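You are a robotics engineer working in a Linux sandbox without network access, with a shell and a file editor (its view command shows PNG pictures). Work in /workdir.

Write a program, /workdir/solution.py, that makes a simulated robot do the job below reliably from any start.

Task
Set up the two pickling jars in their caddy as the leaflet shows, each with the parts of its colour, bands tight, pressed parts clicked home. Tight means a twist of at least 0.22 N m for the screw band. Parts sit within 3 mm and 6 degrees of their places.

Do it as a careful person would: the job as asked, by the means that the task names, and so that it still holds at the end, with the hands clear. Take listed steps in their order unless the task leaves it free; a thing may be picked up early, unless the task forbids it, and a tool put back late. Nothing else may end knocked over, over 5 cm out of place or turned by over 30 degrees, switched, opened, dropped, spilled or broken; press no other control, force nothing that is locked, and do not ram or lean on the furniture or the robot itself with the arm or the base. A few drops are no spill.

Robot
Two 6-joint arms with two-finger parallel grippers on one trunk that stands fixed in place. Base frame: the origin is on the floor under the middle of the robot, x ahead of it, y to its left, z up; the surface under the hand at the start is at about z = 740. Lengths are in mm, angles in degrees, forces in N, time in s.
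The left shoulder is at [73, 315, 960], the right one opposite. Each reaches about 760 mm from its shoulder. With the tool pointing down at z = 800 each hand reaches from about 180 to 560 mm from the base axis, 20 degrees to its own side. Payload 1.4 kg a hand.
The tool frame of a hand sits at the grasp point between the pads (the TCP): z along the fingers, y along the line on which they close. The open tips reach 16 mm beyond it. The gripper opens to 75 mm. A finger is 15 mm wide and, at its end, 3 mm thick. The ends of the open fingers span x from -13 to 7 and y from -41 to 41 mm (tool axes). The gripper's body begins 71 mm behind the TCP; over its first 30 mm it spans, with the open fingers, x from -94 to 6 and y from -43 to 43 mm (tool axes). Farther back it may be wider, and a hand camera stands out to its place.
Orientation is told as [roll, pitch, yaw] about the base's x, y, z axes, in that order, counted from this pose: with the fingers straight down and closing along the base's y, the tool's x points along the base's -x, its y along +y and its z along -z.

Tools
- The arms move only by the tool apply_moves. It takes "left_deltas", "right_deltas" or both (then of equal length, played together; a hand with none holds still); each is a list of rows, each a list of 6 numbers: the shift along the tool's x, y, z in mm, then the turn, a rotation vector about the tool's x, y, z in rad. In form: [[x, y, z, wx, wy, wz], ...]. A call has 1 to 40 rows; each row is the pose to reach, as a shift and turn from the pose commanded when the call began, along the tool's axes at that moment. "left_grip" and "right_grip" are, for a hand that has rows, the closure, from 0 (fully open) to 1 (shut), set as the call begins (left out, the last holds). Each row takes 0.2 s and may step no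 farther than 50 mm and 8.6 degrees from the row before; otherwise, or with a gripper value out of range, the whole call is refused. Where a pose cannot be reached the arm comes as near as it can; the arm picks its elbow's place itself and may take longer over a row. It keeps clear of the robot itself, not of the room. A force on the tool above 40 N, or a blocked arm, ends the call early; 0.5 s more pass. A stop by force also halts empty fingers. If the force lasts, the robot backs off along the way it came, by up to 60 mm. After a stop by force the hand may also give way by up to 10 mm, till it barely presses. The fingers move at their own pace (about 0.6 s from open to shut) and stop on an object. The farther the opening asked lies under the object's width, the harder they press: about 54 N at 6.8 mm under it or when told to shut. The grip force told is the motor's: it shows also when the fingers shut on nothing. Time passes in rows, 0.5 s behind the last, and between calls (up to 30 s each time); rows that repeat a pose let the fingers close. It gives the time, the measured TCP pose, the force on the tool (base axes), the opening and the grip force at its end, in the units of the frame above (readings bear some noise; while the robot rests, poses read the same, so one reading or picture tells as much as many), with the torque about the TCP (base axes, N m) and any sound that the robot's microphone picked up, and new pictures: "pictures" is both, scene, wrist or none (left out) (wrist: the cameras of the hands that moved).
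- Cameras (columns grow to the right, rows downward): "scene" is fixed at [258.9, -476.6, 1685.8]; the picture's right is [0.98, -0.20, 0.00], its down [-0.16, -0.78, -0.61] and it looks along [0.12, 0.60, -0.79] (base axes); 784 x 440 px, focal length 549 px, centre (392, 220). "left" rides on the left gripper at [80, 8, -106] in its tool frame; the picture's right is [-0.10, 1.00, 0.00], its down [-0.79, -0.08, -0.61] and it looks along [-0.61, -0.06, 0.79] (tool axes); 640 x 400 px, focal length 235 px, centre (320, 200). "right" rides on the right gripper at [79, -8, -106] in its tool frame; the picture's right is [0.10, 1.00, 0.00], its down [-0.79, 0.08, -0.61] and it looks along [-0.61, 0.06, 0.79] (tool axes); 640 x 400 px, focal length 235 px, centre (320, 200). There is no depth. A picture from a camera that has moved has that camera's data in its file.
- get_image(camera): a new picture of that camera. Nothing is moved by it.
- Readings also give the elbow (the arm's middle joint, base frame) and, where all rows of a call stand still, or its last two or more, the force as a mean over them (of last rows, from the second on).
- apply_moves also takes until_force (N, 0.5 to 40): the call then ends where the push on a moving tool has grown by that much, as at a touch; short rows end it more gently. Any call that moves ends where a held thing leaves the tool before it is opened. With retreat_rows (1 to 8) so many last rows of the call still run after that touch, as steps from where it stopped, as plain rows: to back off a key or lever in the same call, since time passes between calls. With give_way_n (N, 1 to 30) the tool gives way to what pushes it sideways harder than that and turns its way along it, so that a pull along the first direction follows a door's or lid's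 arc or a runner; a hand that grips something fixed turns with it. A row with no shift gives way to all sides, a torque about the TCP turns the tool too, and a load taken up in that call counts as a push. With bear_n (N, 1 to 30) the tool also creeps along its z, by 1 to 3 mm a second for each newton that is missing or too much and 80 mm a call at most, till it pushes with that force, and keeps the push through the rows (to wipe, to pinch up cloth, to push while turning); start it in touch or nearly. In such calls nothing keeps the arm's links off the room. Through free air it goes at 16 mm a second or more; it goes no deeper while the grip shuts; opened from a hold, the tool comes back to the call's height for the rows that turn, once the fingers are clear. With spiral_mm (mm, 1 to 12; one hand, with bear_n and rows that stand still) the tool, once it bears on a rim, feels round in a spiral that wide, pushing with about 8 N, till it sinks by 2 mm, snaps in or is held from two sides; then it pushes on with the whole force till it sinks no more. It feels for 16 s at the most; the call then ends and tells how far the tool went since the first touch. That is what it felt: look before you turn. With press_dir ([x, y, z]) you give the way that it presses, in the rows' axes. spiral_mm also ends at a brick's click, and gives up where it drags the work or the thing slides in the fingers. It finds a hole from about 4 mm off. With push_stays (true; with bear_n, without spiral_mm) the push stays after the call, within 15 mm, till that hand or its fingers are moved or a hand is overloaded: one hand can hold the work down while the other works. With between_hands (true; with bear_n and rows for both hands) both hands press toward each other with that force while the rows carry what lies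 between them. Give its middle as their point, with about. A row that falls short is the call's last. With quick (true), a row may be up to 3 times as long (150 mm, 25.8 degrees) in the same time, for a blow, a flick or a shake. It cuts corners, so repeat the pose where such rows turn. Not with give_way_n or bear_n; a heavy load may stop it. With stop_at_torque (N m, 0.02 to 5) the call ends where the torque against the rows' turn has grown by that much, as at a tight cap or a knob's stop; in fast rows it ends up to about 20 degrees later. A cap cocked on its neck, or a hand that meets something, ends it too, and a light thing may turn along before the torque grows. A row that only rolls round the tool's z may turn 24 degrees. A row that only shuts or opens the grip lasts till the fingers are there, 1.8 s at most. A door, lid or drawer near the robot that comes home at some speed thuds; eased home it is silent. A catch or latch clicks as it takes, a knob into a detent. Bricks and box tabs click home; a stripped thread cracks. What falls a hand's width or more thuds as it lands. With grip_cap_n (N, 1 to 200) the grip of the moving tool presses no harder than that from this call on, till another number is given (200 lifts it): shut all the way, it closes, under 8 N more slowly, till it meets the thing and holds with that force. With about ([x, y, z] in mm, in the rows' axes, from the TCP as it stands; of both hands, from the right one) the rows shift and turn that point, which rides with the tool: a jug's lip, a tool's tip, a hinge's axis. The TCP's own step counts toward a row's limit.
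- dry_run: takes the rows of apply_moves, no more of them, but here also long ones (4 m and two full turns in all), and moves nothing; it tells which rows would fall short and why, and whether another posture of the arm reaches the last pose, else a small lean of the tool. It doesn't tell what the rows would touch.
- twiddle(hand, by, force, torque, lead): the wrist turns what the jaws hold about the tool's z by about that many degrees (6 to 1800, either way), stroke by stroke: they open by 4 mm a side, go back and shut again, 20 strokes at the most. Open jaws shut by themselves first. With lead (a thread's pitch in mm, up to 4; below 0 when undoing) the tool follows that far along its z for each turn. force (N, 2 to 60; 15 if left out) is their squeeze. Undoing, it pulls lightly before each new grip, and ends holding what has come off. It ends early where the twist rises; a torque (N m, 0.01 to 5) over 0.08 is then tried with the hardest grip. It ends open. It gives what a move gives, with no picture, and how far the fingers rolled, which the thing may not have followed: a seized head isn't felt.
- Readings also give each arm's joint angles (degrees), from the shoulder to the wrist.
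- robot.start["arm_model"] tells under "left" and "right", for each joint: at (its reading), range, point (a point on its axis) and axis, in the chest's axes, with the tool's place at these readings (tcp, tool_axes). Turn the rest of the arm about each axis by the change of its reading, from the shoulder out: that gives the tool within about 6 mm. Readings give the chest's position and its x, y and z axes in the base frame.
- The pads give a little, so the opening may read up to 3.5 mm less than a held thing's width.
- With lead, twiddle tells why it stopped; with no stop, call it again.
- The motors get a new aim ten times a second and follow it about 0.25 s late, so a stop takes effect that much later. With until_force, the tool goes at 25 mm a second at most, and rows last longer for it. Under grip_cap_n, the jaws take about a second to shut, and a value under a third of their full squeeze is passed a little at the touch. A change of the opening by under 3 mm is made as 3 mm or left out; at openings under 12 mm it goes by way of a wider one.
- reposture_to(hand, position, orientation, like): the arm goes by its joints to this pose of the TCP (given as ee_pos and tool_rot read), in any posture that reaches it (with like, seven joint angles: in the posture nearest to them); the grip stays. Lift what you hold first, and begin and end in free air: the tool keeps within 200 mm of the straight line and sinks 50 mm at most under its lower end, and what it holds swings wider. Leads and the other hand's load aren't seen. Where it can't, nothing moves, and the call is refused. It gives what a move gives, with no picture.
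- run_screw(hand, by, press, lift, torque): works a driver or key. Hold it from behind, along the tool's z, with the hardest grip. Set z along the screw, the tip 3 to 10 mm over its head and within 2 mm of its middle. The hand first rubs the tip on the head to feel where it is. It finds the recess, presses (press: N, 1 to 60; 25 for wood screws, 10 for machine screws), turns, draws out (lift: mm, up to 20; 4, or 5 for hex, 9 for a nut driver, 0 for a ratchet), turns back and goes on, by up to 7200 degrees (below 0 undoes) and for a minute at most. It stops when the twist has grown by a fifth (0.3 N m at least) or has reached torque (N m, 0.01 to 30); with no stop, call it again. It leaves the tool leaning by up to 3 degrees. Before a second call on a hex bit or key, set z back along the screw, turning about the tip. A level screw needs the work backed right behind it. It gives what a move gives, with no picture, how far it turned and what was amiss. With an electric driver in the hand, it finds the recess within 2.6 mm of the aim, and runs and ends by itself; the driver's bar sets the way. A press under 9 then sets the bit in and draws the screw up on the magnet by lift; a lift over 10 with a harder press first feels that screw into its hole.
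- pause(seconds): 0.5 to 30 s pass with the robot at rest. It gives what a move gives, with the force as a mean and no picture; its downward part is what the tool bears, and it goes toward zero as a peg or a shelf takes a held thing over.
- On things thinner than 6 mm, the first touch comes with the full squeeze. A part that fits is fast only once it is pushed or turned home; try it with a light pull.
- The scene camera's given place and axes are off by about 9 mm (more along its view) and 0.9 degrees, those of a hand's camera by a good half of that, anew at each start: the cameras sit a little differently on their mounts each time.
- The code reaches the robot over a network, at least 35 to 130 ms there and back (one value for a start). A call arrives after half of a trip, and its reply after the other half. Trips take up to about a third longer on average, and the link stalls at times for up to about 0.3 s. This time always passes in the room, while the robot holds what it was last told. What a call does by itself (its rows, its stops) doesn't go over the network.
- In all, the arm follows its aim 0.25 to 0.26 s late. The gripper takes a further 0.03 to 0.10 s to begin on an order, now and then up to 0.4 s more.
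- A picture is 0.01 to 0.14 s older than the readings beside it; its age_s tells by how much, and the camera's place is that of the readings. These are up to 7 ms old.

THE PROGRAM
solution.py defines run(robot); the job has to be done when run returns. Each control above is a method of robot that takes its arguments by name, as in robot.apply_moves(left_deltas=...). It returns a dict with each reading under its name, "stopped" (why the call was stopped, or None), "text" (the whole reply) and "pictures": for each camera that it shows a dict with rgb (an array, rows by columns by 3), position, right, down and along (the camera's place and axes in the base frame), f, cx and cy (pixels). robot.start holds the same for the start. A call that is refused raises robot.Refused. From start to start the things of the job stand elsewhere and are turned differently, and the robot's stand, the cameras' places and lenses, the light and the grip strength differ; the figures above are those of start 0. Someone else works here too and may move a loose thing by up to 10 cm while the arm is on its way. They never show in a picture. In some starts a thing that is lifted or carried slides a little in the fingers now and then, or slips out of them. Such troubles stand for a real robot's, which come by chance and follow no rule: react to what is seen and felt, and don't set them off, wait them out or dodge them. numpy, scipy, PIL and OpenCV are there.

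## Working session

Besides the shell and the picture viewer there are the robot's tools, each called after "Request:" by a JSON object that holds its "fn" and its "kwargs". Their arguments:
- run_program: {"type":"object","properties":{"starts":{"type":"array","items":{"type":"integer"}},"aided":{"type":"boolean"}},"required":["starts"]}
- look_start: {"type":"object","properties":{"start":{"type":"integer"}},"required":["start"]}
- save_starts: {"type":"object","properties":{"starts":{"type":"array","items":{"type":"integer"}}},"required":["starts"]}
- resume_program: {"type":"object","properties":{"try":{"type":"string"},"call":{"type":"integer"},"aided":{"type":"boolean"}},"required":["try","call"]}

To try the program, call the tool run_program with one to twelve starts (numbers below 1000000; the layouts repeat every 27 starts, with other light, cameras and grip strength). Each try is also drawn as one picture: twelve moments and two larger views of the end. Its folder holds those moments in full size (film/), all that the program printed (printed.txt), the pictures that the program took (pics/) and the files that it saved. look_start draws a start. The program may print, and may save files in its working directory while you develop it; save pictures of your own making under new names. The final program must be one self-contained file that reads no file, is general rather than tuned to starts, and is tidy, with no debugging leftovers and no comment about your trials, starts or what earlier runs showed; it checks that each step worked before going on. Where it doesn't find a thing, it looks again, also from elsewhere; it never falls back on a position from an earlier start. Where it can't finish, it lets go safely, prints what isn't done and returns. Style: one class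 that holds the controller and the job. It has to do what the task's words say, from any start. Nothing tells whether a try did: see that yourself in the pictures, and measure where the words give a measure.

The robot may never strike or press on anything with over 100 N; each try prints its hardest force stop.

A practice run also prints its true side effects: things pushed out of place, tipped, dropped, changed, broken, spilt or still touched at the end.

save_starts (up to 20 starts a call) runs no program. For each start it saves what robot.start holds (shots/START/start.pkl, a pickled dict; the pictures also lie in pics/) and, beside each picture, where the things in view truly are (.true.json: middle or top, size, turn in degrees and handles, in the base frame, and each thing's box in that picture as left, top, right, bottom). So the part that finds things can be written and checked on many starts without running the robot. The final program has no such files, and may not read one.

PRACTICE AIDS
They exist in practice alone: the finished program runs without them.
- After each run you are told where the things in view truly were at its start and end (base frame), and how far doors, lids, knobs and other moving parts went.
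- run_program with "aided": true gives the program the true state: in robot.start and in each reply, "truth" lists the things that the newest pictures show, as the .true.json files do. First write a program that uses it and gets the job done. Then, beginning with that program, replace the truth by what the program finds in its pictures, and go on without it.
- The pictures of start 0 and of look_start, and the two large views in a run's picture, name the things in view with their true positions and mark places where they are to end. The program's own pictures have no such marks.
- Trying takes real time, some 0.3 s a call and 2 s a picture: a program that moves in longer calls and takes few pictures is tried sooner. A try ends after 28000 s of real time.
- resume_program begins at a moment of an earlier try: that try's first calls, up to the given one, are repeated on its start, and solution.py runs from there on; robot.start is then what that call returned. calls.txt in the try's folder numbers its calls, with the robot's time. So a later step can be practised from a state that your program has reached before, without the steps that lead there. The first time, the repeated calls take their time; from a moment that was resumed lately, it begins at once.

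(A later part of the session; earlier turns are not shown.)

```bash
cd /workdir; cat src/a_head.py src/b_shapes.py
```

```text
"""Sets up the two pickling jars in their caddy, step by step as the leaflet shows.

One Kalman filter holds the pose of every thing together with the errors of both arms and their
cameras; each hand picture updates it by fitting the outlines of the things' shapes to the edges.
Grasps, places to hand things over and paths are searched anew from that model before each move.
The arms are soft, so a push is commanded as the joint offsets that yield the wanted force.
Lengths are in mm, angles in rad unless they are given to np.radians, forces in N.
"""
from itertools import product
from types import SimpleNamespace

import cv2
import numpy as np
from scipy.spatial.transform import Rotation

cv2.setNumThreads(1)

TABLE = 740.0
PLATFORM = np.array([135.0, 900.0])
UP = np.array([0.0, 0.0, 1.0])
DOWN = np.diag([-1.0, 1.0, -1.0])


class Record(SimpleNamespace):
    """Named values; a record equals only itself."""

    __eq__, __ne__, __hash__ = object.__eq__, object.__ne__, object.__hash__


# ---------------------------------------------------------------- poses

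def frame(p=(0, 0, 0), R=np.eye(3)):
    p, R = np.asarray(p, float), np.asarray(R, float)
    T = np.zeros(np.broadcast_shapes(p.shape[:-1], R.shape[:-2]) + (4, 4))
    T[..., :3, :3], T[..., :3, 3], T[..., 3, 3] = R, p, 1
    return T


def spin(axis, angle):
    c, s = np.cos(angle), np.sin(angle)
    i, j = (axis + 1) % 3, (axis + 2) % 3
    R = np.zeros(np.shape(angle) + (3, 3))
    R[..., axis, axis], R[..., i, i], R[..., j, j], R[..., i, j], R[..., j, i] = 1, c, c, -s, s
    return R


def inverse(T):
    R = np.swapaxes(T[..., :3, :3], -1, -2)
    return frame(-(R @ T[..., :3, 3:])[..., 0], R)


def apply(T, points):
    return points @ np.swapaxes(T[..., :3, :3], -1, -2) + T[..., None, :3, 3]


def step_to_pose(step):
    return frame(step[..., :3], Rotation.from_rotvec(step[..., 3:]).as_matrix())


def pose_to_step(T):
    return np.concatenate([T[..., :3, 3], Rotation.from_matrix(T[..., :3, :3]).as_rotvec()], -1)


def adjoint(T):
    R = T[:3, :3]
    return np.block([[R, np.cross(T[:3, 3], R.T).T], [np.zeros((3, 3)), R]])


def heading(v):
    return np.arctan2(v[..., 1], v[..., 0])


def wrapped(angle):
    return (angle + np.pi) % (2 * np.pi) - np.pi


def length(v):
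    return np.linalg.norm(v, axis=-1)


def ramp(x, low, high):
    return np.clip((x - low) / (high - low), 0, 1)


def doubt(shift, turn):
    """Covariance of a pose from its spreads in mm and degrees."""
    return np.diag(np.r_[np.broadcast_to(shift, 3), np.radians(np.broadcast_to(turn, 3))] ** 2)


# ---------------------------------------------------------------- arms

JOINTS = [0, 1, 3, 4, 5, 6]
AXES = [2, 1, 1, 1, 0, 2]
REST = np.radians([0, 0, 90, 90, 90, 0])
STIFFNESS = np.array([80.0, 80.0, 80.0, 10.0, 10.0, 10.0])
FRICTION = np.radians([0.19, 0.6, 0.41, 0.3, 0.36, 0.34])
# Spread of the joints' reading errors: offset, drift, play under load, flex per N m, backlash.
JOINT_DOUBT = np.radians([[1.5, 1.5, 1.5, 4.0, 2.0, 2.0],
                          [0.07, 0.04, 0.05, 0.12, 0.12, 0.1],
                          [0.0, 0.0, 0.0, 0.4, 0.25, 0.0],
                          [0.03, 0.05, 0.15, 0.6, 0.4, 0.0],
                          [0.15, 0.03, 0.03, 0.05, 0.08, 0.1]])


def arm_geometry(model, chest):
    """Joint centres, signs and limits, with the angles counted from the posture REST."""
    points = np.array(model["point"])[JOINTS] + chest
    axes = np.array(model["axis"])[JOINTS]
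    tcp = np.array(model["tcp"]) + chest
    back = REST - np.radians(model["at"])[JOINTS]
    for i in range(6):
        R = Rotation.from_rotvec(axes[i] * back[i]).as_matrix()
        points[i + 1:] = (points[i + 1:] - points[i]) @ R.T + points[i]
        axes[i + 1:] = axes[i + 1:] @ R.T
        tcp = R @ (tcp - points[i]) + points[i]
    points = points.round()
    points[4] = points[5] = points[5, 0], points[5, 1], points[4, 2]
    sign = np.sign(axes[range(6), AXES])
    limits = np.sort(sign[:, None] * (np.radians(model["range"])[JOINTS] - REST[:, None]), axis=1)
    limits[2, 0] = np.radians(-64)
    return Record(points=points, tcp=tcp, sign=sign, limits=limits)


def links(geometry, q):
    """Poses of the six joints and of the tool."""
    T, poses = np.eye(4), []
    for i, offset in enumerate(np.diff(geometry.points, axis=0, prepend=0)):
        T = T @ frame(offset, spin(AXES[i], q[..., i]))
        poses.append(T)
    return np.stack(poses + [T @ frame(geometry.tcp - geometry.points[5], DOWN)], axis=-3)


def tool_at(geometry, q):
    return links(geometry, q)[..., 6, :, :]


def joints_for(geometry, T):
    """Inverse kinematics; a pose out of reach yields a straight elbow, beyond that joint's limit."""
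    R = T[..., :3, :3] @ DOWN
    wrist = T[..., :3, 3] - R @ (geometry.tcp - geometry.points[5]) - geometry.points[0]
    swing = heading(wrist)
    M = spin(2, -swing) @ R
    lean = np.arctan2(M[..., 0, 2], M[..., 2, 2])
    stub, upper, fore, drop = np.diff(geometry.points[:5], axis=0) @ [1, 0, 1j]
    reach = length(wrist[..., :2]) + 1j * wrist[..., 2] - stub - drop * np.exp(-1j * lean)
    cosine = (abs(reach) ** 2 - abs(upper) ** 2 - abs(fore) ** 2) / (2 * abs(upper * fore))
    elbow = np.arccos(np.clip(cosine, -1, 1)) + np.angle(fore / upper)
    shoulder = np.angle((upper + fore * np.exp(-1j * elbow)) / reach)
    elbow = np.where(cosine < 1, elbow, -np.pi)
    return np.stack([swing, shoulder, elbow, wrapped(lean - shoulder - elbow),
                     -np.arcsin(np.clip(M[..., 1, 2], -1, 1)), np.arctan2(M[..., 1, 0], M[..., 1, 1])], -1)


def joint_axes(poses):
    return np.stack([poses[..., i, :3, axis] for i, axis in enumerate(AXES)], axis=-2)


def torques(poses, point, force):
    """Joint torques (N m) of a force that acts at a point of the last link."""
    lever = (point[..., None, :] - poses[..., :6, :3, 3]) / 1000
    return (np.cross(lever, np.asarray(force)[..., None, :]) * joint_axes(poses)).sum(-1)


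def gravity_torques(poses):
    P = poses[..., :3, 3]
    hand = (poses[..., 6, :, :] @ [-44, 0, -100, 1])[..., :3]
    centres = [(P[..., i, :] + P[..., i + 1, :]) / 2 for i in (1, 2, 3)] + [P[..., 5, :], hand]
    return sum(torques(poses, centre, -9.81 * mass * UP) * (np.arange(6) <= i + 1)
               for i, (centre, mass) in enumerate(zip(centres, (1.4, 1.0, 0.45, 0.4, 0.7))))


def error_terms(geometry, q, load, slack):
    """What each row of JOINT_DOUBT is multiplied by, at a posture and a load on the tool."""
    poses = links(geometry, q)
    torque = gravity_torques(poses) + torques(poses, poses[..., 6, :3, 3], load)
    return np.stack(np.broadcast_arrays(1.0, 1.0, np.tanh(torque / 0.1), torque, slack), axis=-2)


# ---------------------------------------------------------------- shapes

def solid(profile, core=(0, 0), at=(0, 0), hole=False):
    """A rectangle of half sizes core, grown by the radius that the profile gives for each height."""
    r, z = np.array(profile, float).T
    return Record(r=r, z=z, rising=z + 1e-4 * np.arange(len(z)), core=np.array(core, float),
                  at=np.array(at, float), hole=hole)


def ring(s, i, count=24):
    angle = (np.arange(count) + 0.5) * 2 * np.pi / count
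    way = np.c_[np.cos(angle), np.sin(angle)]
    return np.c_[s.at + s.core * np.sign(way) + s.r[i] * way, np.full(count, s.z[i])]


def patches(solids):
    """Convex pieces that add to a silhouette, or cut from it, as pairs of corners and value."""
    return [(np.vstack([ring(s, i), ring(s, min(i + 1, len(s.r) - 1))]), int(not s.hole))
            for s in solids for i in range(max(len(s.r) - 1, 1))]


def finger_patches(opening):
    corners = np.vstack([FINGER, [[7, 64, -68], [-90, 38, -62]]]) + [0, opening / 2 - 37.5, 0]
    return [(piece * [1, side, 1], 1) for piece in (corners[1:6], corners[[0, 1, 5, 6, 7]]) for side in (-1, 1)]


def shape(solids, lines=(), tinted=None, glass=(), clear_above=-1, **rest):
    """Opaque solids, lines drawn on them, the part that shows the thing's colour, and glass round them."""
    hull = glass or [s for s in solids if not s.hole]
    height = max(s.z[-1] for s in hull)
    radius = max(length(s.core) + s.r.max() for s in hull)
    return Record(solids=solids, lines=[np.array(line, float) for line in lines], glass=glass, hull=hull, clear_above=clear_above,
                  tinted=patches(tinted or [s for s in solids if not s.hole]), height=height, radius=radius,
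                  middle=UP * height / 2, bound=np.hypot(radius, height / 2), **rest)


def rectangle(centre, u, v):
    return [np.add(centre, np.multiply(u, a) + np.multiply(v, b))
            for a, b in ((-1, -1), (1, -1), (1, 1), (-1, 1), (-1, -1))]


POCKETS = {"purple": -68.0, "orange": 68.0}
TAG_Y = -43.7
LABEL = np.array([0, -29.1, 49.0])
LEAFLET = np.array([[0, 207.5, 0], [0, -207.5, 0], [153, -207.5, 250], [153, 207.5, 250]])
FINGER = np.array([[6, 62.6, -52], [6, 45.4, -11.6], [5.6, 40.7, 16.1], [5.6, 38, 16.1],
                   [-7.4, 37.6, 14.6], [-47, 39.5, -31]])

SHAPES = {
    "caddy": shape(
        [solid([(0, 0), (0, 34)], (125, 55)), solid([(10.4, 10), (10.4, 34)], hole=True)]
        + [solid([(2, 10), (2, 32), (4, 34)], (28, 28), (x, 0), hole=True) for x in POCKETS.values()],
        [rectangle((x, TAG_Y, 34), (28.4, 0, 0), (0, 6.9, 0)) for x in POCKETS.values()], turns=2),
    "jar": shape(
        [solid([(5.5, 4), (5.5, 73.3)], (20.7, 20.7))], [rectangle(LABEL, (21, 0, 0), (0, 0, 12))],
        glass=[solid([(8.5, 0), (8.5, 79)], (20.5, 20.5)), solid([(25, 79), (25, 102)])], clear_above=65, turns=4),
    "weight": shape([solid([(18.8, 0), (20, 2), (20, 8.7), (6.8, 8.7), (6.8, 25.6), (4.8, 27.5)])], turns=0),
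    "lid": shape([solid([(19.5, 0), (21, 4.8), (25, 4.8), (25, 7.3), (11.9, 7.3), (11.9, 18)]),
                  solid([(7, -1), (7, 16), (8.2, 18)], hole=True)], turns=0),
    "band": shape([solid([(29, 0), (29, 12.7), (28, 15)]),
                   solid([(25.5, -1), (25.5, 13), (20.3, 13), (20.3, 15)], hole=True)],
                  tinted=[solid([(29, 13), (28, 15)]), solid([(20.3, 14)], hole=True)], turns=0),
    "grommet": shape([solid([(5.4, 0), (7, 2), (7, 8.8), (11, 8.8), (11, 17)]),
                      solid([(3.7, -1), (3.7, 16), (4.7, 17)], hole=True)], turns=0),
    "airlock": shape([solid([(2.4, 0), (3.4, 1), (3.4, 13), (7.3, 13), (16.5, 18.3), (16.5, 21.9),
                             (4.1, 21.9), (4.1, 49.3)])],
                     glass=[solid([(3.4, 0), (3.4, 18.3)]), solid([(16.5, 18.3), (16.5, 60)])], turns=0),
    "bell": shape([solid([(11, 0), (11, 28.8), (6, 30)])], turns=0),
    "cap": shape([solid([(19.5, 0), (19.5, 12.4), (10, 14)])], turns=0),
    "tamper": shape([solid([(10, 0), (10, 32), (6.9, 46), (6.9, 70), (11, 81), (11, 98), (7, 104)])], turns=0),
    "holder": shape([solid([(24, 0), (24, 11), (17.6, 39.6)]),
                     solid([(11.5, 11), (11.5, 39.6)], hole=True)], turns=0),
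    "block": shape([solid([(0, 0), (0, 21.5)], (24, 24)), solid([(3.9, 5), (3.9, 21.5)], hole=True)], turns=4),
    "fingers": Record(solids=[], glass=[], clear_above=-99, lines=[FINGER, FINGER * [1, -1, 1]], tinted=finger_patches(75),
                      middle=np.zeros(3), bound=60),
}
HOLDER_FLOOR = 11.0
SHAPES["stand"] = shape(SHAPES["holder"].hull + [solid(np.c_[s.r, s.z + HOLDER_FLOOR]) for s in SHAPES["tamper"].hull],
                        turns=0)


def radial(s, P):
    d = np.abs(P[..., :2] - s.at) - s.core
    x, y = d[..., 0], d[..., 1]
    return np.hypot(np.maximum(x, 0), np.maximum(y, 0)) + np.minimum(np.maximum(x, y), 0)


def inside(solids, P, skin=0.15):
    result, z = np.zeros(P.shape[:-1], bool), P[..., 2]
    for s in solids:
        beyond = radial(s, P) - np.interp(z, s.rising, s.r)
        if s.hole:
            result &= (beyond > skin) | (z < s.z[0] - skin)
        else:
            result |= (beyond < -skin) & (z > s.z[0] + skin) & (z < s.z[-1] - skin)
    return result


def distance(form, P):
    """About how far points in a shape's frame lie from its hull; below zero inside."""
    result = np.inf
    for s in form.hull:
        out = radial(s, P)
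        for r, low, high in zip(np.maximum(s.r[:-1], s.r[1:]), s.z[:-1], s.z[1:]):
            if high > low:
                x, y = out - r, np.maximum(low - P[..., 2], P[..., 2] - high)
                result = np.minimum(result, np.hypot(np.maximum(x, 0), np.maximum(y, 0)) + np.minimum(np.maximum(x, y), 0))
    return result


def outline(solids, lines, eye, spacing):
    """Points and tangents along lines, along the creases of solids and along their limbs as seen from eye."""
    points, tangents = [], []
    segments = [pair for line in lines for pair in zip(line[:-1], line[1:])]
    for s in solids:
        for i, (r, z) in enumerate(zip(s.r, s.z)):
            if z >= 0 and s.core.any():
                for k, side in product((0, 1), (-1, 1)):
                    along, across = np.eye(3)[k], np.eye(3)[1 - k]
                    middle = np.r_[s.at, z] + side * (s.core[1 - k] + r) * across
                    segments.append((middle - s.core[k] * along, middle + s.core[k] * along))
            if z >= 0 and r > 2:
                points.append(ring(s, i, 4 * int(np.clip(1.6 * r / spacing, 1 if s.core.any() else 3, 18))))
                outward = points[-1][:, :2] - s.at
                tangents.append(np.cross(UP, np.c_[outward - s.core * np.sign(outward), np.zeros(len(outward))]))
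            if s.hole or i == 0 or z - s.z[i - 1] < 2.5:
                continue
            if s.core.any():
                sideways = np.array([-eye[1], eye[0]]) / (length(eye[:2]) + 1e-6)
                ways = [sideways, -sideways] if r else np.array(list(product((-1, 1), (-1, 1))))
            else:
                slope = (r - s.r[i - 1]) / (z - s.z[i - 1])
                cosine = (r + slope * (eye[2] - z)) / (length(eye[:2]) + 1e-6)
                angles = heading(eye) + np.arccos(cosine) * np.array([-1, 1]) if abs(cosine) < 1 else []
                ways = [np.array([np.cos(angle), np.sin(angle)]) for angle in angles]
            segments += [[np.r_[s.core * np.sign(way) + s.r[j] * way, s.z[j]] for j in (i - 1, i)] for way in ways]
    for start, end in segments:
        count = int(np.clip(length(end - start) / spacing, 1, 40))
        points.append(start + (np.arange(count)[:, None] + 0.5) / count * (end - start))
        tangents.append(np.tile(end - start, (count, 1)))
    tangents = np.vstack(tangents)
    return np.vstack(points), tangents / length(tangents)[:, None]


RAY = np.r_[0.6, 1.2, 2:12:1.5, 12:60:3, 60:260:10]


def hidden(form, points, eye):
    """Which points the shape hides from eye, both given in its own frame."""
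    way = (eye - points) / length(eye - points)[:, None]
    nearest = ((form.middle - points) * way).sum(1)
    passing = (length(points + nearest[:, None] * way - form.middle) < form.bound) & (nearest > -form.bound)
    steps = np.maximum(nearest[passing] - form.bound, 0)[:, None] + RAY[RAY < 2 * form.bound]
    result = np.zeros(len(points), bool)
    result[passing] = inside(form.solids, points[passing, None] + steps[..., None] * way[passing, None]).any(1)
    return result
```

```bash
cd /workdir; cat src/c_vision.py src/d_hand.py
```

```text
# ---------------------------------------------------------------- pictures

# How far a pixel is of a colour, from its log red/green, log blue/green and log brightness,
# each counted from that of the table.
TINTS = {
    "table": lambda r, b, l: ramp(r, 0.06, 0.03) * ramp(b, 0.15, 0.08),
    "purple": lambda r, b, l: ramp(np.minimum(r, b), 0.1, 0.4),
    "orange": lambda r, b, l: ramp(np.minimum(r - 0.1, -b), 0.15, 0.45),
    "carrot": lambda r, b, l: ramp(r, 0.15, 0.35) * ramp(b, -0.05, -0.2),
    "cabbage": lambda r, b, l: ramp(r, 0.1, 0.3) * ramp(b, -0.05, 0.1),
    "brown": lambda r, b, l: ramp(r, 0.25, 0.45),
    "wood": lambda r, b, l: ramp(r, 0.1, 0.22) * ramp(r, 0.55, 0.45) * ramp(b, -0.1, -0.22),
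    "white": lambda r, b, l: ramp(r, 0.02, 0.06) * ramp(r, 0.28, 0.2) * ramp(b, -0.15, -0.08) * ramp(l, -0.7, -0.4),
    "dark": lambda r, b, l: ramp(l, -0.6, -1.0) * ramp(r, 0.0, 0.05) * ramp(r, 0.4, 0.3),
    "metal": lambda r, b, l: ramp(r, 0.03, 0.11) * ramp(r, 0.45, 0.35) * ramp(abs(b), 0.3, 0.2),
}


def develop(picture, green):
    """Colour ratios of a picture; green is the table's colour, for a picture that shows little of it."""
    rgb = picture["rgb"].astype(np.float32)
    logs = np.log(cv2.GaussianBlur(rgb, (0, 0), 0.7) + 4)
    ratios = np.dstack([logs[..., 0] - logs[..., 1], logs[..., 2] - logs[..., 1], logs.mean(2)])
    table = (ratios[..., 0] < green[0] + 0.04) & (abs(ratios[..., 1] - green[1]) < 0.2) & (rgb[..., 1] > 50)
    if table.sum() > 4000:
        green = np.median(ratios[table], axis=0)
    ratios -= green
    table &= ratios[..., 0] < 0.035
    small = cv2.resize(np.dstack([ratios * table[..., None], table]).astype(np.float32), None,
                       fx=0.125, fy=0.125, interpolation=cv2.INTER_AREA)
    small = cv2.GaussianBlur(small, (0, 0), 2.5)
    ratios -= cv2.resize(small[..., :3] / (small[..., 3:] + 0.03), table.shape[::-1])
    return Record(f=picture["f"], centre=np.array([picture["cx"], picture["cy"]]) - 0.5, green=green,
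                  mask=np.zeros_like(table), ratios=ratios.astype(np.float16), rgb=picture["rgb"], tints={})


def tint(view, colour):
    if colour not in view.tints:
        share = TINTS[colour](*np.moveaxis(view.ratios.astype(np.float32), 2, 0))
        view.tints[colour] = np.uint8(255 * share)
    return view.tints[colour]


def project(view, P):
    return P[..., :2] / np.maximum(P[..., 2:], 5) * view.f + view.centre


def sample(image, uv):
    """Interpolated values at pixels given as rows x columns x 2; zero outside the image."""
    return cv2.remap(image, uv.astype(np.float32), None, cv2.INTER_LINEAR).astype(np.float32)


def in_sight(view, P, masked=True):
    """Which points, given in the camera's frame, lie in the picture and not behind the gripper."""
    uv = project(view, P)
    size = np.array(view.mask.shape[::-1])
    column, row = np.moveaxis(np.clip(uv, 0, size - 1).astype(int), -1, 0)
    return (P[..., 2] > 20) & ((uv > 4) & (uv < size - 5)).all(-1) & ~(view.mask[row, column] & masked)


def silhouette(view, pieces, A):
    """The pixels that convex pieces cover when their pose in the camera's frame is A."""
    image = np.zeros(view.mask.shape, np.uint8)
    for corners, value in pieces:
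        P = apply(A, corners)
        if P[:, 2].max() > 20:
            uv = np.clip(project(view, P), -2000, 2000)
            outward = uv - uv.mean(0)
            hull = cv2.convexHull(np.int32(16 * uv - 8 * outward / (length(outward)[:, None] + 0.5)))
            cv2.fillConvexPoly(image, hull, value, shift=4)
    return image


def grown(image, pixels):
    return cv2.dilate(np.uint8(image), np.ones((2 * pixels + 1,) * 2, np.uint8)) > 0


def gripper_mask(view, tool, opening):
    """The pixels that the gripper covers when its pose in the camera's frame is tool."""
    body = np.array(list(product((7, -94), (-45, 45), (-62, -100))) + list(product((-15,), (-35, 35), (-150,))))
    return grown(silhouette(view, finger_patches(opening) + [(body, 1)], tool), 3)


def pixel_rates(view, A, points, tangents):
    """Pixels and normals of outline points, and how far along the normals a step of the pose moves them."""
    P = apply(A, points)
    uv = project(view, P)
    along = project(view, P + 0.1 * tangents @ A[:3, :3].T) - uv
    normal = along[:, ::-1] * [1, -1] / (length(along)[:, None] + 1e-9)
    rate = np.c_[normal, -(normal * P[:, :2]).sum(1) / P[:, 2]] * view.f / P[:, 2:] @ A[:3, :3]
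    return uv, normal, np.c_[rate, np.cross(points, rate)]


def colour_steps(share, uv, inward, reach):
    """Offsets along inward to where a colour begins, and how clearly it does."""
    offsets = np.arange(-reach, reach + 0.1, 0.5)
    profile = sample(share, uv[:, None] + np.arange(-reach - 3, reach + 3.1, 0.5)[:, None] * inward[:, None]) / 255
    total = np.cumsum(profile, axis=1)
    rise = (total[:, 12:] - 2 * total[:, 6:-6] + total[:, :-12]) / 6
    best = (rise * np.exp(-0.5 * (offsets / reach) ** 2)).argmax(1)
    return offsets[best] + 0.25, ramp(rise[np.arange(len(best)), best], 0.15, 0.6)


def edge_steps(view, uv, normal, reach):
    """Offsets along normal to the nearest edge, and how clear it is."""
    offsets = np.arange(-reach - 1.5, reach + 1.6, 0.5)
    line = uv[:, None] + offsets[:, None] * normal[:, None]
    along = (normal[:, ::-1] * [1, -1])[:, None]
    profile = np.sqrt(sum(sample(view.rgb, line + k * along) for k in (-1, 0, 1)) / 3 + 2)
    slope = profile[:, 4:] + profile[:, 3:-1] - profile[:, 1:-3] - profile[:, :-4]
    grey = slope.mean(-1, keepdims=True)
    strength = np.sqrt(grey[..., 0] ** 2 + 4 * ((slope - grey) ** 2).mean(-1)) / 2
    before, here, after, offsets = strength[:, :-2], strength[:, 1:-1], strength[:, 2:], offsets[3:-3]
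    score = ((here >= before) & (here >= after)) * np.minimum(here, 1.5) * np.exp(-0.5 * (offsets / (0.6 * reach)) ** 2)
    best = np.arange(len(uv)), score.argmax(1)
    fine = (before - after)[best] / np.minimum((before - 2 * here + after)[best], -1e-6) / 4
    return offsets[best[1]] + np.clip(fine, -0.25, 0.25), (score[best] > 0) * ramp(here[best], 0.25, 0.85)


def sides(view, pieces, A, points, tangents):
    """For outline points, the sign of the normal that leads into the silhouette; zero off its border."""
    uv, normal, _ = pixel_rates(view, A, points, tangents)
    cover = sample(255 * silhouette(view, pieces, A), uv[:, None] + [[1.5], [-1.5]] * normal[:, None])
    return np.round((cover[:, 0] - cover[:, 1]) / 255)


def edges(view, form, A):
    """Points and tangents of the edges that a shape may show; glass shows its silhouette alone."""
    eye = inverse(A)[:3, 3]
    spacing = 3.5 * length(eye - form.middle) / view.f
    points, tangents = outline(form.solids, form.lines, eye, spacing)
    if form.glass:
        more, along = outline(form.glass, [], eye, spacing)
        border = sides(view, patches(form.glass), A, more, along) != 0
        return np.vstack([points, more[border]]), np.vstack([tangents, along[border]])
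    return points, tangents


def fit(view, form, colour, A, expected, covariance, visible):
    """Fits a shape to the picture, from the pose A on and held toward the expected one.

    Gives the pose, the quadratic form of its fit there, the share of the outline that lies on
    edges and the share that has the right colour inside; None if too little of it is in sight.
    """
    corners = np.vstack([piece for piece, _ in form.tinted])[::7]
    corners = corners[in_sight(view, apply(A, corners), False)]
    if len(corners) == 0:
        return None
    rates = pixel_rates(view, A, corners, np.cross(corners - form.middle, inverse(A)[:3, 3]) / 1e4)[2]
    reach = min(3 * np.sqrt((rates @ covariance * rates).sum(1).mean()), 16)
    reaches = [round(r) for r in (reach, reach * 0.6, reach * 0.35, 3.0) if 3 <= r <= reach] + [2.0, 1.5, 1.5]
    for turn, reach in enumerate(reaches):
        if turn == 0 or reach == 2:
            points, tangents = edges(view, form, A)
            seen = visible(points, A)
            if seen.sum() < 12:
                return None
            points, tangents = points[seen], tangents[seen]
            side = sides(view, form.tinted, A, points, tangents) * (points[:, 2] > form.clear_above)
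        uv, normal, rates = pixel_rates(view, A, points, tangents)
        if reach > 2:
            offsets, clear = colour_steps(tint(view, colour), uv, side[:, None] * normal, reach)
            offsets = offsets * side
        else:
            offsets, clear = edge_steps(view, uv, normal, reach)
        done, step = pose_to_step(inverse(expected) @ A), np.zeros(6)
        for scale in (reach, reach / 2, reach / 3):
            weight = clear / (1 + ((offsets - rates @ step) / scale) ** 2) / (0.4 * reach) ** 2
            H, b = rates.T * weight @ rates, rates.T @ (weight * offsets)
            step = covariance @ np.linalg.solve(np.eye(6) + H @ covariance, b + H @ done) - done
        A = A @ step_to_pose(step)
    inner = (uv + 2 * side[:, None] * normal)[side != 0]
    coloured = sample(tint(view, colour), inner[None]).mean() / 255 if len(inner) > 5 else 1.0
    support = np.mean(clear * (abs(offsets - rates @ step) < 0.8))
    damping = np.linalg.inv(np.eye(6) + H @ doubt(0.1 + length(A[:3, 3]) / 1200, 0.3 + 20 / form.bound))
    return Record(A=A, H=damping @ H, b=damping @ (b - H @ step), count=len(points), coloured=coloured,
                  support=support, good=support > 0.35 + 0.6 * max(0.5 - coloured, 0))


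def misfit(fitted, expected, covariance):
    """How unlikely a fit is, in squared spreads, for a pose that was expected with this covariance."""
    offset = pose_to_step(inverse(fitted.A) @ expected)
    pull = fitted.b - fitted.H @ offset
    cost = offset @ fitted.H @ offset - 2 * fitted.b @ offset
    return cost - pull @ covariance @ np.linalg.solve(np.eye(6) + fitted.H @ covariance, pull)


def on_plane(view, camera, uv, height):
    way = camera[:3, :3] @ np.r_[(uv - view.centre) / view.f, 1]
    return camera[:3, 3] + way * (height - camera[2, 3]) / min(way[2], -1e-3)


def sightings(view, camera, form, colour, stances, ignored):
    """Poses on the table at which a shape, in one of its stances, covers a patch of its colour."""
    patches = np.uint8((tint(view, colour) > 127) & ~ignored)
    count, labels, boxes, centres = cv2.connectedComponentsWithStats(patches)
    found = []
    for label in range(1, count):
        left, top, width, height, area = boxes[label]
        height_of_middle = TABLE + apply(stances[0], form.middle[None])[0, 2]
        spot = on_plane(view, camera, centres[label], height_of_middle)
        size = 2 * form.bound * view.f / max(apply(inverse(camera), spot[None])[0, 2], 20)
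        if area < 25 or length(spot - camera[:3, 3]) > 750 or not 0.3 * size < np.hypot(width, height) < 2.4 * size:
            continue
        corner = np.maximum([left, top] - np.int32(size / 2), 0)
        window = np.s_[corner[1]:top + height + int(size / 2), corner[0]:left + width + int(size / 2)]
        part = Record(f=view.f, centre=view.centre - corner, mask=ignored[window])
        patch, tried = labels[window] == label, []
        if tint(view, "table")[window][grown(patch, 5) & ~grown(patch, 2)].mean() < 60:
            continue
        for stance in stances:
            place = spot * [1, 1, 0] + TABLE * UP
            for _ in range(3):
                pose = frame(place) @ stance
                whole = silhouette(part, form.tinted, inverse(camera) @ pose) > 0
                cover = whole & ~part.mask
                if not cover.any():
                    break
                middle = np.argwhere(cover).mean(0)[::-1]
                place = place + spot - on_plane(part, camera, middle, height_of_middle)
            else:
                hit = (cover & patch).sum()
                overlap = hit / (cover.sum() + area - hit)
                corners = apply(inverse(camera) @ pose, np.vstack([piece for piece, _ in form.tinted]))
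                shown = cover.sum() / whole.sum() * in_sight(view, corners, False).mean()
                tried.append(Record(view=view, camera=camera, pose=pose, overlap=overlap, shown=shown, area=area))
        best = max(tried, key=lambda t: t.overlap, default=None)
        if best and best.overlap > 0.5 and best.shown > 0.5:
            found.append(best)
    return found


# ---------------------------------------------------------------- the hand

PAD = np.array([-1.0, 0.0, 9.0])
OPEN = 75.0
# Balls that fill the hand, as x, y, z and radius; a finger's y is counted from the face of its pad.
FINGER_BALLS = np.array([
    [4, 1.5, 14, 2], [3, 2.5, 7, 3], [2, 3.5, -2, 4], [1, 4.5, -12, 5], [-2, 8, -27, 8], [-6, 11, -44, 12],
    [-7, 13, -62, 14], [-6, 1.5, 13, 2], [-10, 2, 6, 2.5], [-17, 2.5, -2, 3], [-25, 3, -11, 3.5], [-33, 4, -20, 4],
    [-44, 5, -32, 5], [-58, 5, -45, 6], [-75, 5, -55, 7], [-88, 4, -62, 6], [-25, 8, -40, 9], [-35, 10, -60, 12],
    [-58, 8, -62, 9]])
BODY_BALLS = np.array([[x, y, -86, 18] for x in (-10, -44, -78) for y in (-29, 0, 29)] + [
    [-44, 0, -122, 38], [-44, 0, -166, 42], [87, 0, -115, 25], [55, 0, -135, 18], [20, 0, -140, 18]])
ARM_RADII = np.array([45, 40, 40])


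def hand_balls(opening):
    finger = FINGER_BALLS + [0, opening / 2, 0, 0]
    return np.vstack([finger, finger * [1, -1, 1, 1], BODY_BALLS])


def arm_balls(poses):
    """Centres of balls round the wrist and the forearm."""
    elbow, wrist = poses[..., 2, :3, 3], poses[..., 3, :3, 3]
    return np.stack([wrist, 0.7 * wrist + 0.3 * elbow, 0.4 * wrist + 0.6 * elbow], axis=-2)


def hand_pose(point, yaw, pitch):
    """The tool's pose with the pads at a point; below zero, pitch swings the fingers ahead."""
    return frame(point, spin(2, yaw) @ spin(1, pitch) @ DOWN) @ frame(-PAD)


def raised(T, height):
    return frame(np.multiply.outer(height, UP)) @ T


def joint_margin(geometry, q):
    return np.minimum(q - geometry.limits[:, 0], geometry.limits[:, 1] - q).min(-1)


def paced(geometry, postures, speed):
    """Rows of postures along a path, with a soft start and end, at a speed in mm a row."""
    postures = np.array(postures)
    turns = np.degrees(abs(np.diff(postures, axis=0)))
    shifts = length(np.diff(tool_at(geometry, postures)[:, :3, 3], axis=0))
    way = np.r_[0, np.cumsum(np.max([turns.max(1) / 3, turns.sum(1) / 7, shifts / speed], axis=0) + 1e-6)]
    count = int(way[-1] + min(way[-1], 2) + 1)
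    steps = np.minimum(np.minimum(np.arange(1, count + 1), np.arange(count, 0, -1)), 3)
    return np.column_stack([np.interp(np.cumsum(steps) * way[-1] / steps.sum(), way, q) for q in postures.T])


def subdivided(geometry, start, commands):
    """The commands within the joints' limits, with rows put in where a step would be too long."""
    commands = np.clip(np.vstack([start, commands]), *geometry.limits.T)
    tools = tool_at(geometry, commands)
    steps = pose_to_step(inverse(tools[:-1]) @ tools[1:])
    counts = 1 + np.maximum(length(steps[:, :3]) / 47, length(steps[:, 3:]) / 0.14).astype(int)
    return np.vstack([np.linspace(a, b, count + 1)[1:] for a, b, count in zip(commands, commands[1:], counts)])
```

```bash
cd /workdir; cat src/e_model.py
```

```text
# ---------------------------------------------------------------- the job

SIDES = ("left", "right")
COLOURS = ("purple", "orange")
STACK = ("jar", "weight", "lid", "band", "grommet", "airlock", "bell", "cap")
PICKLES = {"purple": "cabbage", "orange": "carrot"}
PLAIN = {"caddy": "brown", "weight": "white", "bell": "white", "band": "metal",
         "tamper": "wood", "holder": "wood", "block": "wood"}
MAP = np.stack(np.meshgrid(np.arange(100, 1200, 10.0), np.arange(-1000, 1000, 10.0), TABLE, indexing="ij"), -1)[:, :, 0]


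# How a part is held: its width, the lowest height of the fingertips, the squeeze, its weight, the best lean of the
# fingers and their leeway in degrees. Where it goes: on what, how high, how deep into it and with which push.
PARTS = {kind: Record(**dict(zip("width floor squeeze weight lean leeway on height depth push".split(), row)))
         for kind, row in {
    "jar": (50, 88, 200, 3.8, -10, 25, "caddy", 10, 24, 3),
    "weight": (13.6, 15, 30, 0.4, -20, 10, "jar", 73.3, 29, 0),
    "lid": (23.8, 9, 40, 0, -10, 25, "jar", 97, 5, 4),
    "band": (58, 2.5, 40, 0, -5, 20, "jar", 92.5, 12, 4),
    "grommet": (22, 9.5, 40, 0, -10, 20, "lid", 9.2, 8.8, 25),
    "airlock": (33, 29, 40, 0, -20, 45, "grommet", 4, 13, 25),
    "bell": (22, 22, 15, 0, -10, 25, "airlock", 39, 21, 0),
    "cap": (39, 2.5, 30, 0, -10, 20, "airlock", 48, 12, 25),
    "tamper": (22, 83, 30, 0.2, -20, 25, "caddy", 10, 24, 2)}.items()}
RELAY = 5
INNER_VIEWS = [(280, 300, 950, -25, 3), (300, 110, 950, -5, 0), (450, 120, 980, -35, -20), (440, 310, 980, -5, -15)]
OUTER_VIEWS = [(470, 500, 980, 10, -18), (300, 500, 950, 35, 0)]


def ancestors(thing):
    return [thing] + ancestors(thing.parent) if thing else []


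def standing(yaw=0.0):
    return frame(R=spin(2, yaw))


def lying(kind, yaw):
    """A round part on its side, its middle above the origin and its top toward yaw."""
    form = SHAPES[kind]
    return frame(form.radius * UP, spin(2, yaw) @ spin(1, np.pi / 2)) @ frame(-form.middle)


def stances(kind):
    turns = SHAPES[kind].turns
    if kind == "airlock":
        return [lying(kind, yaw) for yaw in np.radians(np.arange(0, 360, 15))]
    return [standing(yaw) for yaw in (np.radians(np.arange(0, 360 / turns, 7.5)) if turns else [0])]


class Mishap(Exception):
    """A move did not go as planned."""


class Pickler:
    """The controller and the job."""

    def __init__(self, robot):
        self.robot = robot
        self.covariance = np.zeros((0, 0))
        self.nodes = []
        self.green = np.array([-0.05, -0.19, 4.7])
        self.arms = [self.new_arm(side, robot.start) for side in SIDES]
        self.things = [self.new_thing(kind, colour) for kind in STACK for colour in COLOURS]
        self.caddy, self.tamper, self.holder = (self.new_thing(kind) for kind in ("caddy", "tamper", "holder"))
        self.things += [self.caddy, self.tamper, self.holder, self.new_thing("block"), self.new_thing("block")]
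        self.leaflet = self.active = None
        self.table = np.zeros(MAP.shape[:2], bool)
        self.table_edges = np.zeros((0, 3))

    # ------------------------------------------------------------ the model and its filter

    def new_slot(self, covariance):
        size = len(self.covariance)
        self.covariance = np.pad(self.covariance, (0, len(covariance)))
        self.covariance[size:, size:] = covariance
        return slice(size, size + len(covariance))

    def new_node(self, parent, local, covariance, **rest):
        slot = self.new_slot(covariance)
        self.nodes.append(Record(parent=parent, local=local, slot=slot, loose=np.zeros((6, 6)), **rest))
        return self.nodes[-1]

    def new_thing(self, kind, colour=None):
        shade = PICKLES[colour] if kind == "jar" else PLAIN.get(kind, colour)
        return self.new_node(None, frame(), np.zeros((6, 6)), kind=kind, colour=None if kind in PLAIN else colour, jar=colour,
                             shade=shade, form=SHAPES[kind], known=False, placed=False, faces=np.zeros(4), seen=None)

    def new_arm(self, side, start):
        geometry = arm_geometry(start["arm_model"][side], np.round(start["chest position"]))
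        foot = geometry.points[0]
        base = self.new_node(None, frame(foot), doubt((15, 6, 6), (0.4, 0.8, 0.01)))
        arm = Record(side=side, geometry=geometry, base=base, errors=np.zeros(JOINT_DOUBT.shape), held=None,
                     slot=self.new_slot(np.diag(JOINT_DOUBT.ravel() ** 2)), slack=np.zeros(6), load=np.zeros(3),
                     outward=np.sign(foot[1]), opening=start[side + "_gripper_width"], bias=np.zeros(6), out=False)
        arm.q = arm.command = self.joints_read(arm, start)
        picture = start["pictures"][side]
        axes = Rotation.from_matrix(np.c_[picture["right"], picture["down"], picture["along"]]).as_matrix()
        mount = inverse(tool_at(geometry, arm.q)) @ frame(picture["position"], axes)
        arm.camera = self.new_node(arm, mount, doubt(4, 0.5))
        arm.fingers = self.new_node(arm, frame(), np.zeros((6, 6)), kind="fingers", form=SHAPES["fingers"], shade="dark")
        return arm

    @staticmethod
    def joints_read(arm, reply):
        """The joint readings, sharpened by the finer reading of the tool's position."""
        q = arm.geometry.sign * (np.radians(reply[arm.side + "_joint angles"])[JOINTS] - REST)
        poses = links(arm.geometry, q)
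        rates = np.cross(joint_axes(poses), poses[6, :3, 3] - poses[:6, :3, 3])
        return q + rates @ np.linalg.solve(rates.T @ rates + 2e4 * np.eye(3), reply[arm.side + "_ee_pos"] - poses[6, :3, 3])

    def locate(self, node):
        """A node's pose in the base frame, and how the filter's state moves it. An arm stands for its tool."""
        if node is None:
            return np.eye(4), np.zeros((6, len(self.covariance)))
        if hasattr(node, "geometry"):
            T, rates = self.locate(node.base)
            terms = error_terms(node.geometry, node.q, node.load, node.slack)
            poses = T @ frame(-node.geometry.points[0]) @ links(node.geometry, node.q + (terms * node.errors).sum(0))
            axes = joint_axes(poses)
            screws = np.c_[np.cross(poses[:6, :3, 3], axes), axes].T
            rates[:, node.slot] = (screws[:, None] * terms).reshape(6, -1)
            return poses[6], rates
        T, rates = self.locate(node.parent)
        T = T @ node.local
        rates[:, node.slot] = adjoint(T)
        return T, rates

    def pose(self, node):
        if node is None or hasattr(node, "geometry"):
            return self.locate(node)[0]
        return self.pose(node.parent) @ node.local

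    def relative(self, origin, node):
        (A, origin_rates), (B, rates) = self.locate(origin), self.locate(node)
        return inverse(A) @ B, adjoint(inverse(B)) @ (rates - origin_rates)

    def attach(self, thing, parent, local, covariance, loose=np.zeros((6, 6))):
        """Starts a thing's estimate anew, at a pose in its parent's frame; loose is how it may shift unnoticed."""
        thing.parent, thing.local, thing.known, thing.loose = parent, local, True, loose
        self.covariance[thing.slot], self.covariance[:, thing.slot] = 0, 0
        self.covariance[thing.slot, thing.slot] = covariance

    def put_on_table(self, thing, pose, shift, turn):
        axes = np.kron(np.eye(2), pose[:3, :3])
        turns = bool(thing.form.turns or pose[2, 2] < 0.7)
        self.attach(thing, None, pose, axes.T @ doubt((shift, shift, 0.1), (0.1, 0.1, turn * turns)) @ axes,
                    axes.T @ doubt((3, 3, 0), (0, 0, turns * min(200 / thing.form.radius, 8))) @ axes)

    def assume(self, arm, q, slack):
        """Takes a new posture; the drift of the joints fades with the way gone."""
        keep = np.exp(-abs(q - arm.q).sum() / np.radians(25) - 0.03)
        drift = np.arange(6, 12) + arm.slot.start
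        arm.q, arm.slack = q, slack
        arm.errors[1] *= keep
        self.covariance[drift] *= keep
        self.covariance[:, drift] *= keep
        self.covariance[drift, drift] += (1 - keep ** 2) * JOINT_DOUBT[1] ** 2

    def correct(self, origin, node, fitted):
        """The iterated update of the filter by a pose that was fitted to a picture."""
        H, b, total = fitted.H, fitted.b, np.zeros(len(self.covariance))
        for _ in range(3):
            A, rates = self.relative(origin, node)
            gain = self.covariance @ rates.T @ np.linalg.inv(np.eye(6) + H @ rates @ self.covariance @ rates.T)
            change = gain @ (b - H @ (pose_to_step(inverse(fitted.A) @ A) - rates @ total)) - total
            total += change
            steps = step_to_pose(np.array([change[other.slot] for other in self.nodes]))
            for other, step in zip(self.nodes, steps):
                other.local = other.local @ step
            for arm in self.arms:
                arm.errors += change[arm.slot].reshape(JOINT_DOUBT.shape)
            if abs(change).max() < 0.5:
                break
        self.covariance -= gain @ H @ rates @ self.covariance
        self.covariance = (self.covariance + self.covariance.T) / 2

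    # ------------------------------------------------------------ seeing

    def new_view(self, arm, picture):
        view = develop(picture, self.green)
        self.green = view.green
        view.arm, view.q, view.slack, view.opening = arm, arm.q, arm.slack, arm.opening
        view.mask = gripper_mask(view, inverse(arm.camera.local), view.opening)
        return view

    def recall(self, view):
        """Puts the arm of the model where it stood for a picture, and gives the camera's pose."""
        if view.arm.q is not view.q:
            self.assume(view.arm, view.q, view.slack)
        return self.pose(view.arm.camera)

    def visible(self, view, thing, points, A):
        """Which points of a thing neither the gripper nor any known thing hides."""
        P = apply(A, points)
        if thing.kind == "fingers":
            return in_sight(view, P, False) & (points[:, 2] > -45)
        at_tool = apply(view.arm.camera.local, P)
        between = (abs(at_tool[:, 1]) < view.opening / 2 + 1) & (length(at_tool) < 60)
        seen = in_sight(view, P, ~between)
        camera = self.pose(view.arm.camera)
        for other in self.things:
            if other.known and seen.any():
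                B = inverse(A) if other is thing else inverse(self.pose(other)) @ camera
                seen[seen] = ~hidden(other.form, apply(B, P[seen]), B[:3, 3])
        return seen

    def observe(self, view, thing, start=None):
        """Fits a thing to a picture and learns from it. True if it's there, False if not, None if out of sight."""
        expected, rates = self.relative(view.arm.camera, thing)
        spread = rates @ self.covariance @ rates.T

        def attempt(covariance):
            return fit(view, thing.form, thing.shade, expected if start is None else start, expected, covariance,
                       lambda points, A: self.visible(view, thing, points, A))

        fitted = attempt(spread)
        if fitted and thing.loose.any() and fitted.count > 40:
            shifted = attempt(spread + thing.loose)
            if shifted and shifted.good and shifted.support > fitted.support + 0.02 and (
                    not fitted.good or misfit(shifted, expected, spread) > 25):
                fitted = shifted
                self.covariance[thing.slot, thing.slot] += thing.loose
        thing.fitted = fitted
        if not fitted or not fitted.good:
            return fitted and False
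        self.correct(view.arm.camera, thing, fitted)
        if thing.kind == "jar":
            self.read_label(view, thing)
        return True

    def observe_all(self, view):
        """Fits the things that appear large enough, the largest first, and notes which were seen."""
        camera = self.recall(view)
        sizes = [(thing.form.bound * view.f / length(self.pose(thing)[:3, 3] - camera[:3, 3]), thing)
                 for thing in self.things if thing.known]
        for thing in self.things:
            thing.seen = None
        for size, thing in sorted(sizes, key=lambda pair: -pair[0]):
            if size > 7:
                thing.seen = self.observe(view, thing)

    def read_label(self, view, jar):
        """Gathers for each face of a jar how surely it bears the label, and turns the jar's frame to the best."""
        A = self.relative(view.arm.camera, jar)[0]
        spots = LABEL + np.array(list(product(np.linspace(-16, 16, 7), [0], np.linspace(-10, 10, 5))))
        for face in range(4):
            B = A @ standing(face * np.pi / 2)
            facing = -(inverse(B)[:3, 3] - LABEL)[1] / length(inverse(B)[:3, 3] - LABEL)
            points = spots @ spin(2, face * np.pi / 2).T
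            seen = self.visible(view, jar, points, A) if facing > 0.2 else np.zeros(1, bool)
            if seen.mean() > 0.4:
                red, _, light = sample(view.ratios.astype(np.float32), project(view, apply(A, points[seen]))[None])[0].T
                paper = np.mean((red < 0.25) & (red > 0.02) & (light > -0.8))
                jar.faces[face] += (np.clip(4 * paper - 1.4, -1, 1)) * seen.mean() * min(2 * facing, 1)
        best = jar.faces.argmax()
        quarter = standing(best * np.pi / 2)
        jar.local, jar.faces = jar.local @ quarter, np.roll(jar.faces, -best)
        self.covariance[jar.slot] = adjoint(quarter).T @ self.covariance[jar.slot]
        self.covariance[:, jar.slot] = self.covariance[:, jar.slot] @ adjoint(quarter)

    def covered(self, view, camera, leaflet_too):
        """The pixels taken by the gripper, by known things and, if asked, by the leaflet."""
        image = np.zeros(view.mask.shape, np.uint8)
        for thing in self.things:
            if thing.known:
                image |= silhouette(view, patches(thing.form.hull), inverse(camera) @ self.pose(thing))
        if leaflet_too and self.leaflet is not None:
            image |= silhouette(view, [(np.vstack([LEAFLET, LEAFLET * [1, 1, 0]]), 1)], inverse(camera) @ self.leaflet)
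        return grown(image, 2) | view.mask

    def find_caddy(self, views):
        """Finds the caddy in pictures of cameras that may still be far off, and sets those right by it."""
        caddy, found = self.caddy, []
        for view in views:
            found += sightings(view, self.recall(view), caddy.form, caddy.shade, stances("caddy"), view.mask)
        found = sorted((s for s in found if s.overlap > 0.65), key=lambda s: -s.overlap * s.shown ** 2)
        for s in found:
            s.pose = inverse(s.camera) @ s.pose
        for s in found:
            pose = self.recall(s.view) @ s.pose
            ways = [s.pose, s.pose @ standing(np.pi)]
            if not caddy.known:
                votes = [sum(sample(tint(s.view, colour), project(s.view, apply(A, np.array(list(product(
                    x + np.arange(-20, 21, 5), TAG_Y + np.arange(-20, 21, 4), [34])))))[None]).mean()
                    * (colour == "purple") for colour, x in POCKETS.items()) for A in ways]
                if max(votes) > 25:
                    start = ways[np.argmax(votes)]
                    pose = self.recall(s.view) @ start
                    self.put_on_table(caddy, frame([*pose[:2, 3], TABLE], spin(2, heading(pose[:3, 0]))), 40, 10)
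                    caddy.known = bool(self.observe(s.view, caddy, start))
            elif length(pose[:2, 3] - caddy.local[:2, 3]) < 90:
                self.observe(s.view, caddy, ways[int(pose[:3, 0] @ caddy.local[:3, 0] < 0)])

    def map_table(self, views):
        """Marks where the table was seen, and takes the outline of that."""
        for view in views:
            P = apply(inverse(self.recall(view)), MAP)
            green = sample(tint(view, "table"), project(view, P)) > 200
            self.table |= green & in_sight(view, P) & (length(P) < 1000)
        solid_part = cv2.morphologyEx(np.uint8(self.table), cv2.MORPH_OPEN, np.ones((5, 5), np.uint8))
        _, labels, boxes, _ = cv2.connectedComponentsWithStats(solid_part)
        if len(boxes) > 1:
            cells = np.float32(MAP[labels == 1 + boxes[1:, 4].argmax()][:, :2])
            corners = cv2.boxPoints(cv2.minAreaRect(cells)).astype(float)
            middles = (corners + np.roll(corners, 1, axis=0)) / 2
            normals = (middles - corners.mean(0)) / length(middles - corners.mean(0))[:, None]
            self.table_edges = np.c_[normals, (normals * middles).sum(1)]

    def on_table(self, points):
        """How far points lie inside the table's outline."""
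        return (self.table_edges[:, 2] - points[..., :2] @ self.table_edges[:, :2].T).min(-1)

    def find_leaflet(self, views):
        """Searches the pose at which the leaflet's margin is white, with no white just beyond it."""
        across, up = LEAFLET[0] - LEAFLET[1], LEAFLET[2] - LEAFLET[1]

        def border(inset):
            u, v = np.array([(a, b) for a, b in product(np.linspace(0, 1, 9), np.linspace(0, 1, 5))
                             if a in (0, 1) or b == 0]).T[:, :, None]
            return (LEAFLET[1] + u * across + v * up
                    + inset * ((1 - 2 * u) * across / length(across) + (1 - 2 * v) * up / length(up)))

        cameras = [inverse(self.recall(view)) for view in views]
        best, spans = np.array([750, self.pose(self.caddy)[1, 3], 0]), np.array([300, 360, 1.2])
        for count, gap in ((25, 30), (9, 14), (9, 8), (9, 5)):
            grid = best + spans * np.array(list(product(np.linspace(-1, 1, count), repeat=3)))
            poses = frame(np.c_[grid[:, :2], np.full(len(grid), TABLE)], spin(2, grid[:, 2]))
            score = np.zeros(len(grid))
            for sign in (1, -1):
                points = apply(poses, border(sign * gap)).astype(np.float32)
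                for view, camera in zip(views, cameras):
                    P = apply(camera.astype(np.float32), points)
                    score += sign * (in_sight(view, P) * (sample(tint(view, "white"), project(view, P)) - 100)).sum(1)
            best, spans = grid[score.argmax()], spans * 3 / (count - 1)
        self.leaflet = poses[score.argmax()]

    def find(self, wanted, views):
        """Looks for things on the table; each goes to the spot at which most pictures show its shape."""
        groups = {(thing.kind, thing.shade): [] for thing in wanted}
        for view in views:
            camera = self.recall(view)
            covers = [self.covered(view, camera, leaflet_too) for leaflet_too in (False, True)]
            for (kind, shade), found in groups.items():
                found += sightings(view, camera, SHAPES["stand" if kind == "holder" else kind], shade, stances(kind),
                                   covers[shade in ("white", "metal", "wood")])
        choices = []
        for key, found in groups.items():
            for s in found:
                s.spot = apply(s.pose, SHAPES[key[0]].middle[None])[0]
                s.worth = (s.overlap - 0.5) * s.shown * min(s.area / 200, 1)
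            choices += [(sum(t.worth for t in found if length(t.spot - s.spot) < 15) + s.worth, key, s)
                        for s in found if s.overlap > 0.6 and self.on_table(s.spot) > 0]
        for _, key, s in sorted(choices, key=lambda choice: -choice[0]):
            thing = next((t for t in wanted if not t.known and (t.kind, t.shade) == key), None)
            if thing and self.room(s.spot[None], [t for t in self.things if t.known])[0] > 6:
                self.recall(s.view)
                self.put_on_table(thing, s.pose, 5, 8)
                thing.known = bool(self.observe(s.view, thing, inverse(s.camera) @ s.pose))
                if thing.known and thing is self.holder:
                    self.attach(self.tamper, thing, frame(HOLDER_FLOOR * UP), doubt((0.7, 0.7, 0.3), (1.5, 1.5, 0)))

    def room(self, points, things):
        """The distance of points from the nearest of these things."""
        result = np.full(points.shape[:-1], 1e3)
        for thing in things:
            result = np.minimum(result, distance(thing.form, apply(inverse(self.pose(thing)), points)))
        return result

    def missing(self):
        return [thing for thing in self.things if not thing.known and thing not in (self.tamper, self.caddy)]

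    def make_sense(self, views):
        """Builds the model from the pictures of the survey."""
        for view in views:
            self.observe(view, view.arm.fingers)
        for view in views:
            view.mask = gripper_mask(view, inverse(view.arm.camera.local), view.opening)
        self.find_caddy(views)
        if not self.caddy.known:
            return
        self.map_table(views)
        self.find_leaflet(views)
        for coloured in (False, False, True, True):
            wanted = [thing for thing in self.missing() if coloured or thing.shade not in COLOURS]
            if wanted:
                self.find(wanted, views)
                for view in views:
                    self.observe_all(view)
        self.table[:] = False
        self.map_table(views)
        self.find_leaflet(views)
```

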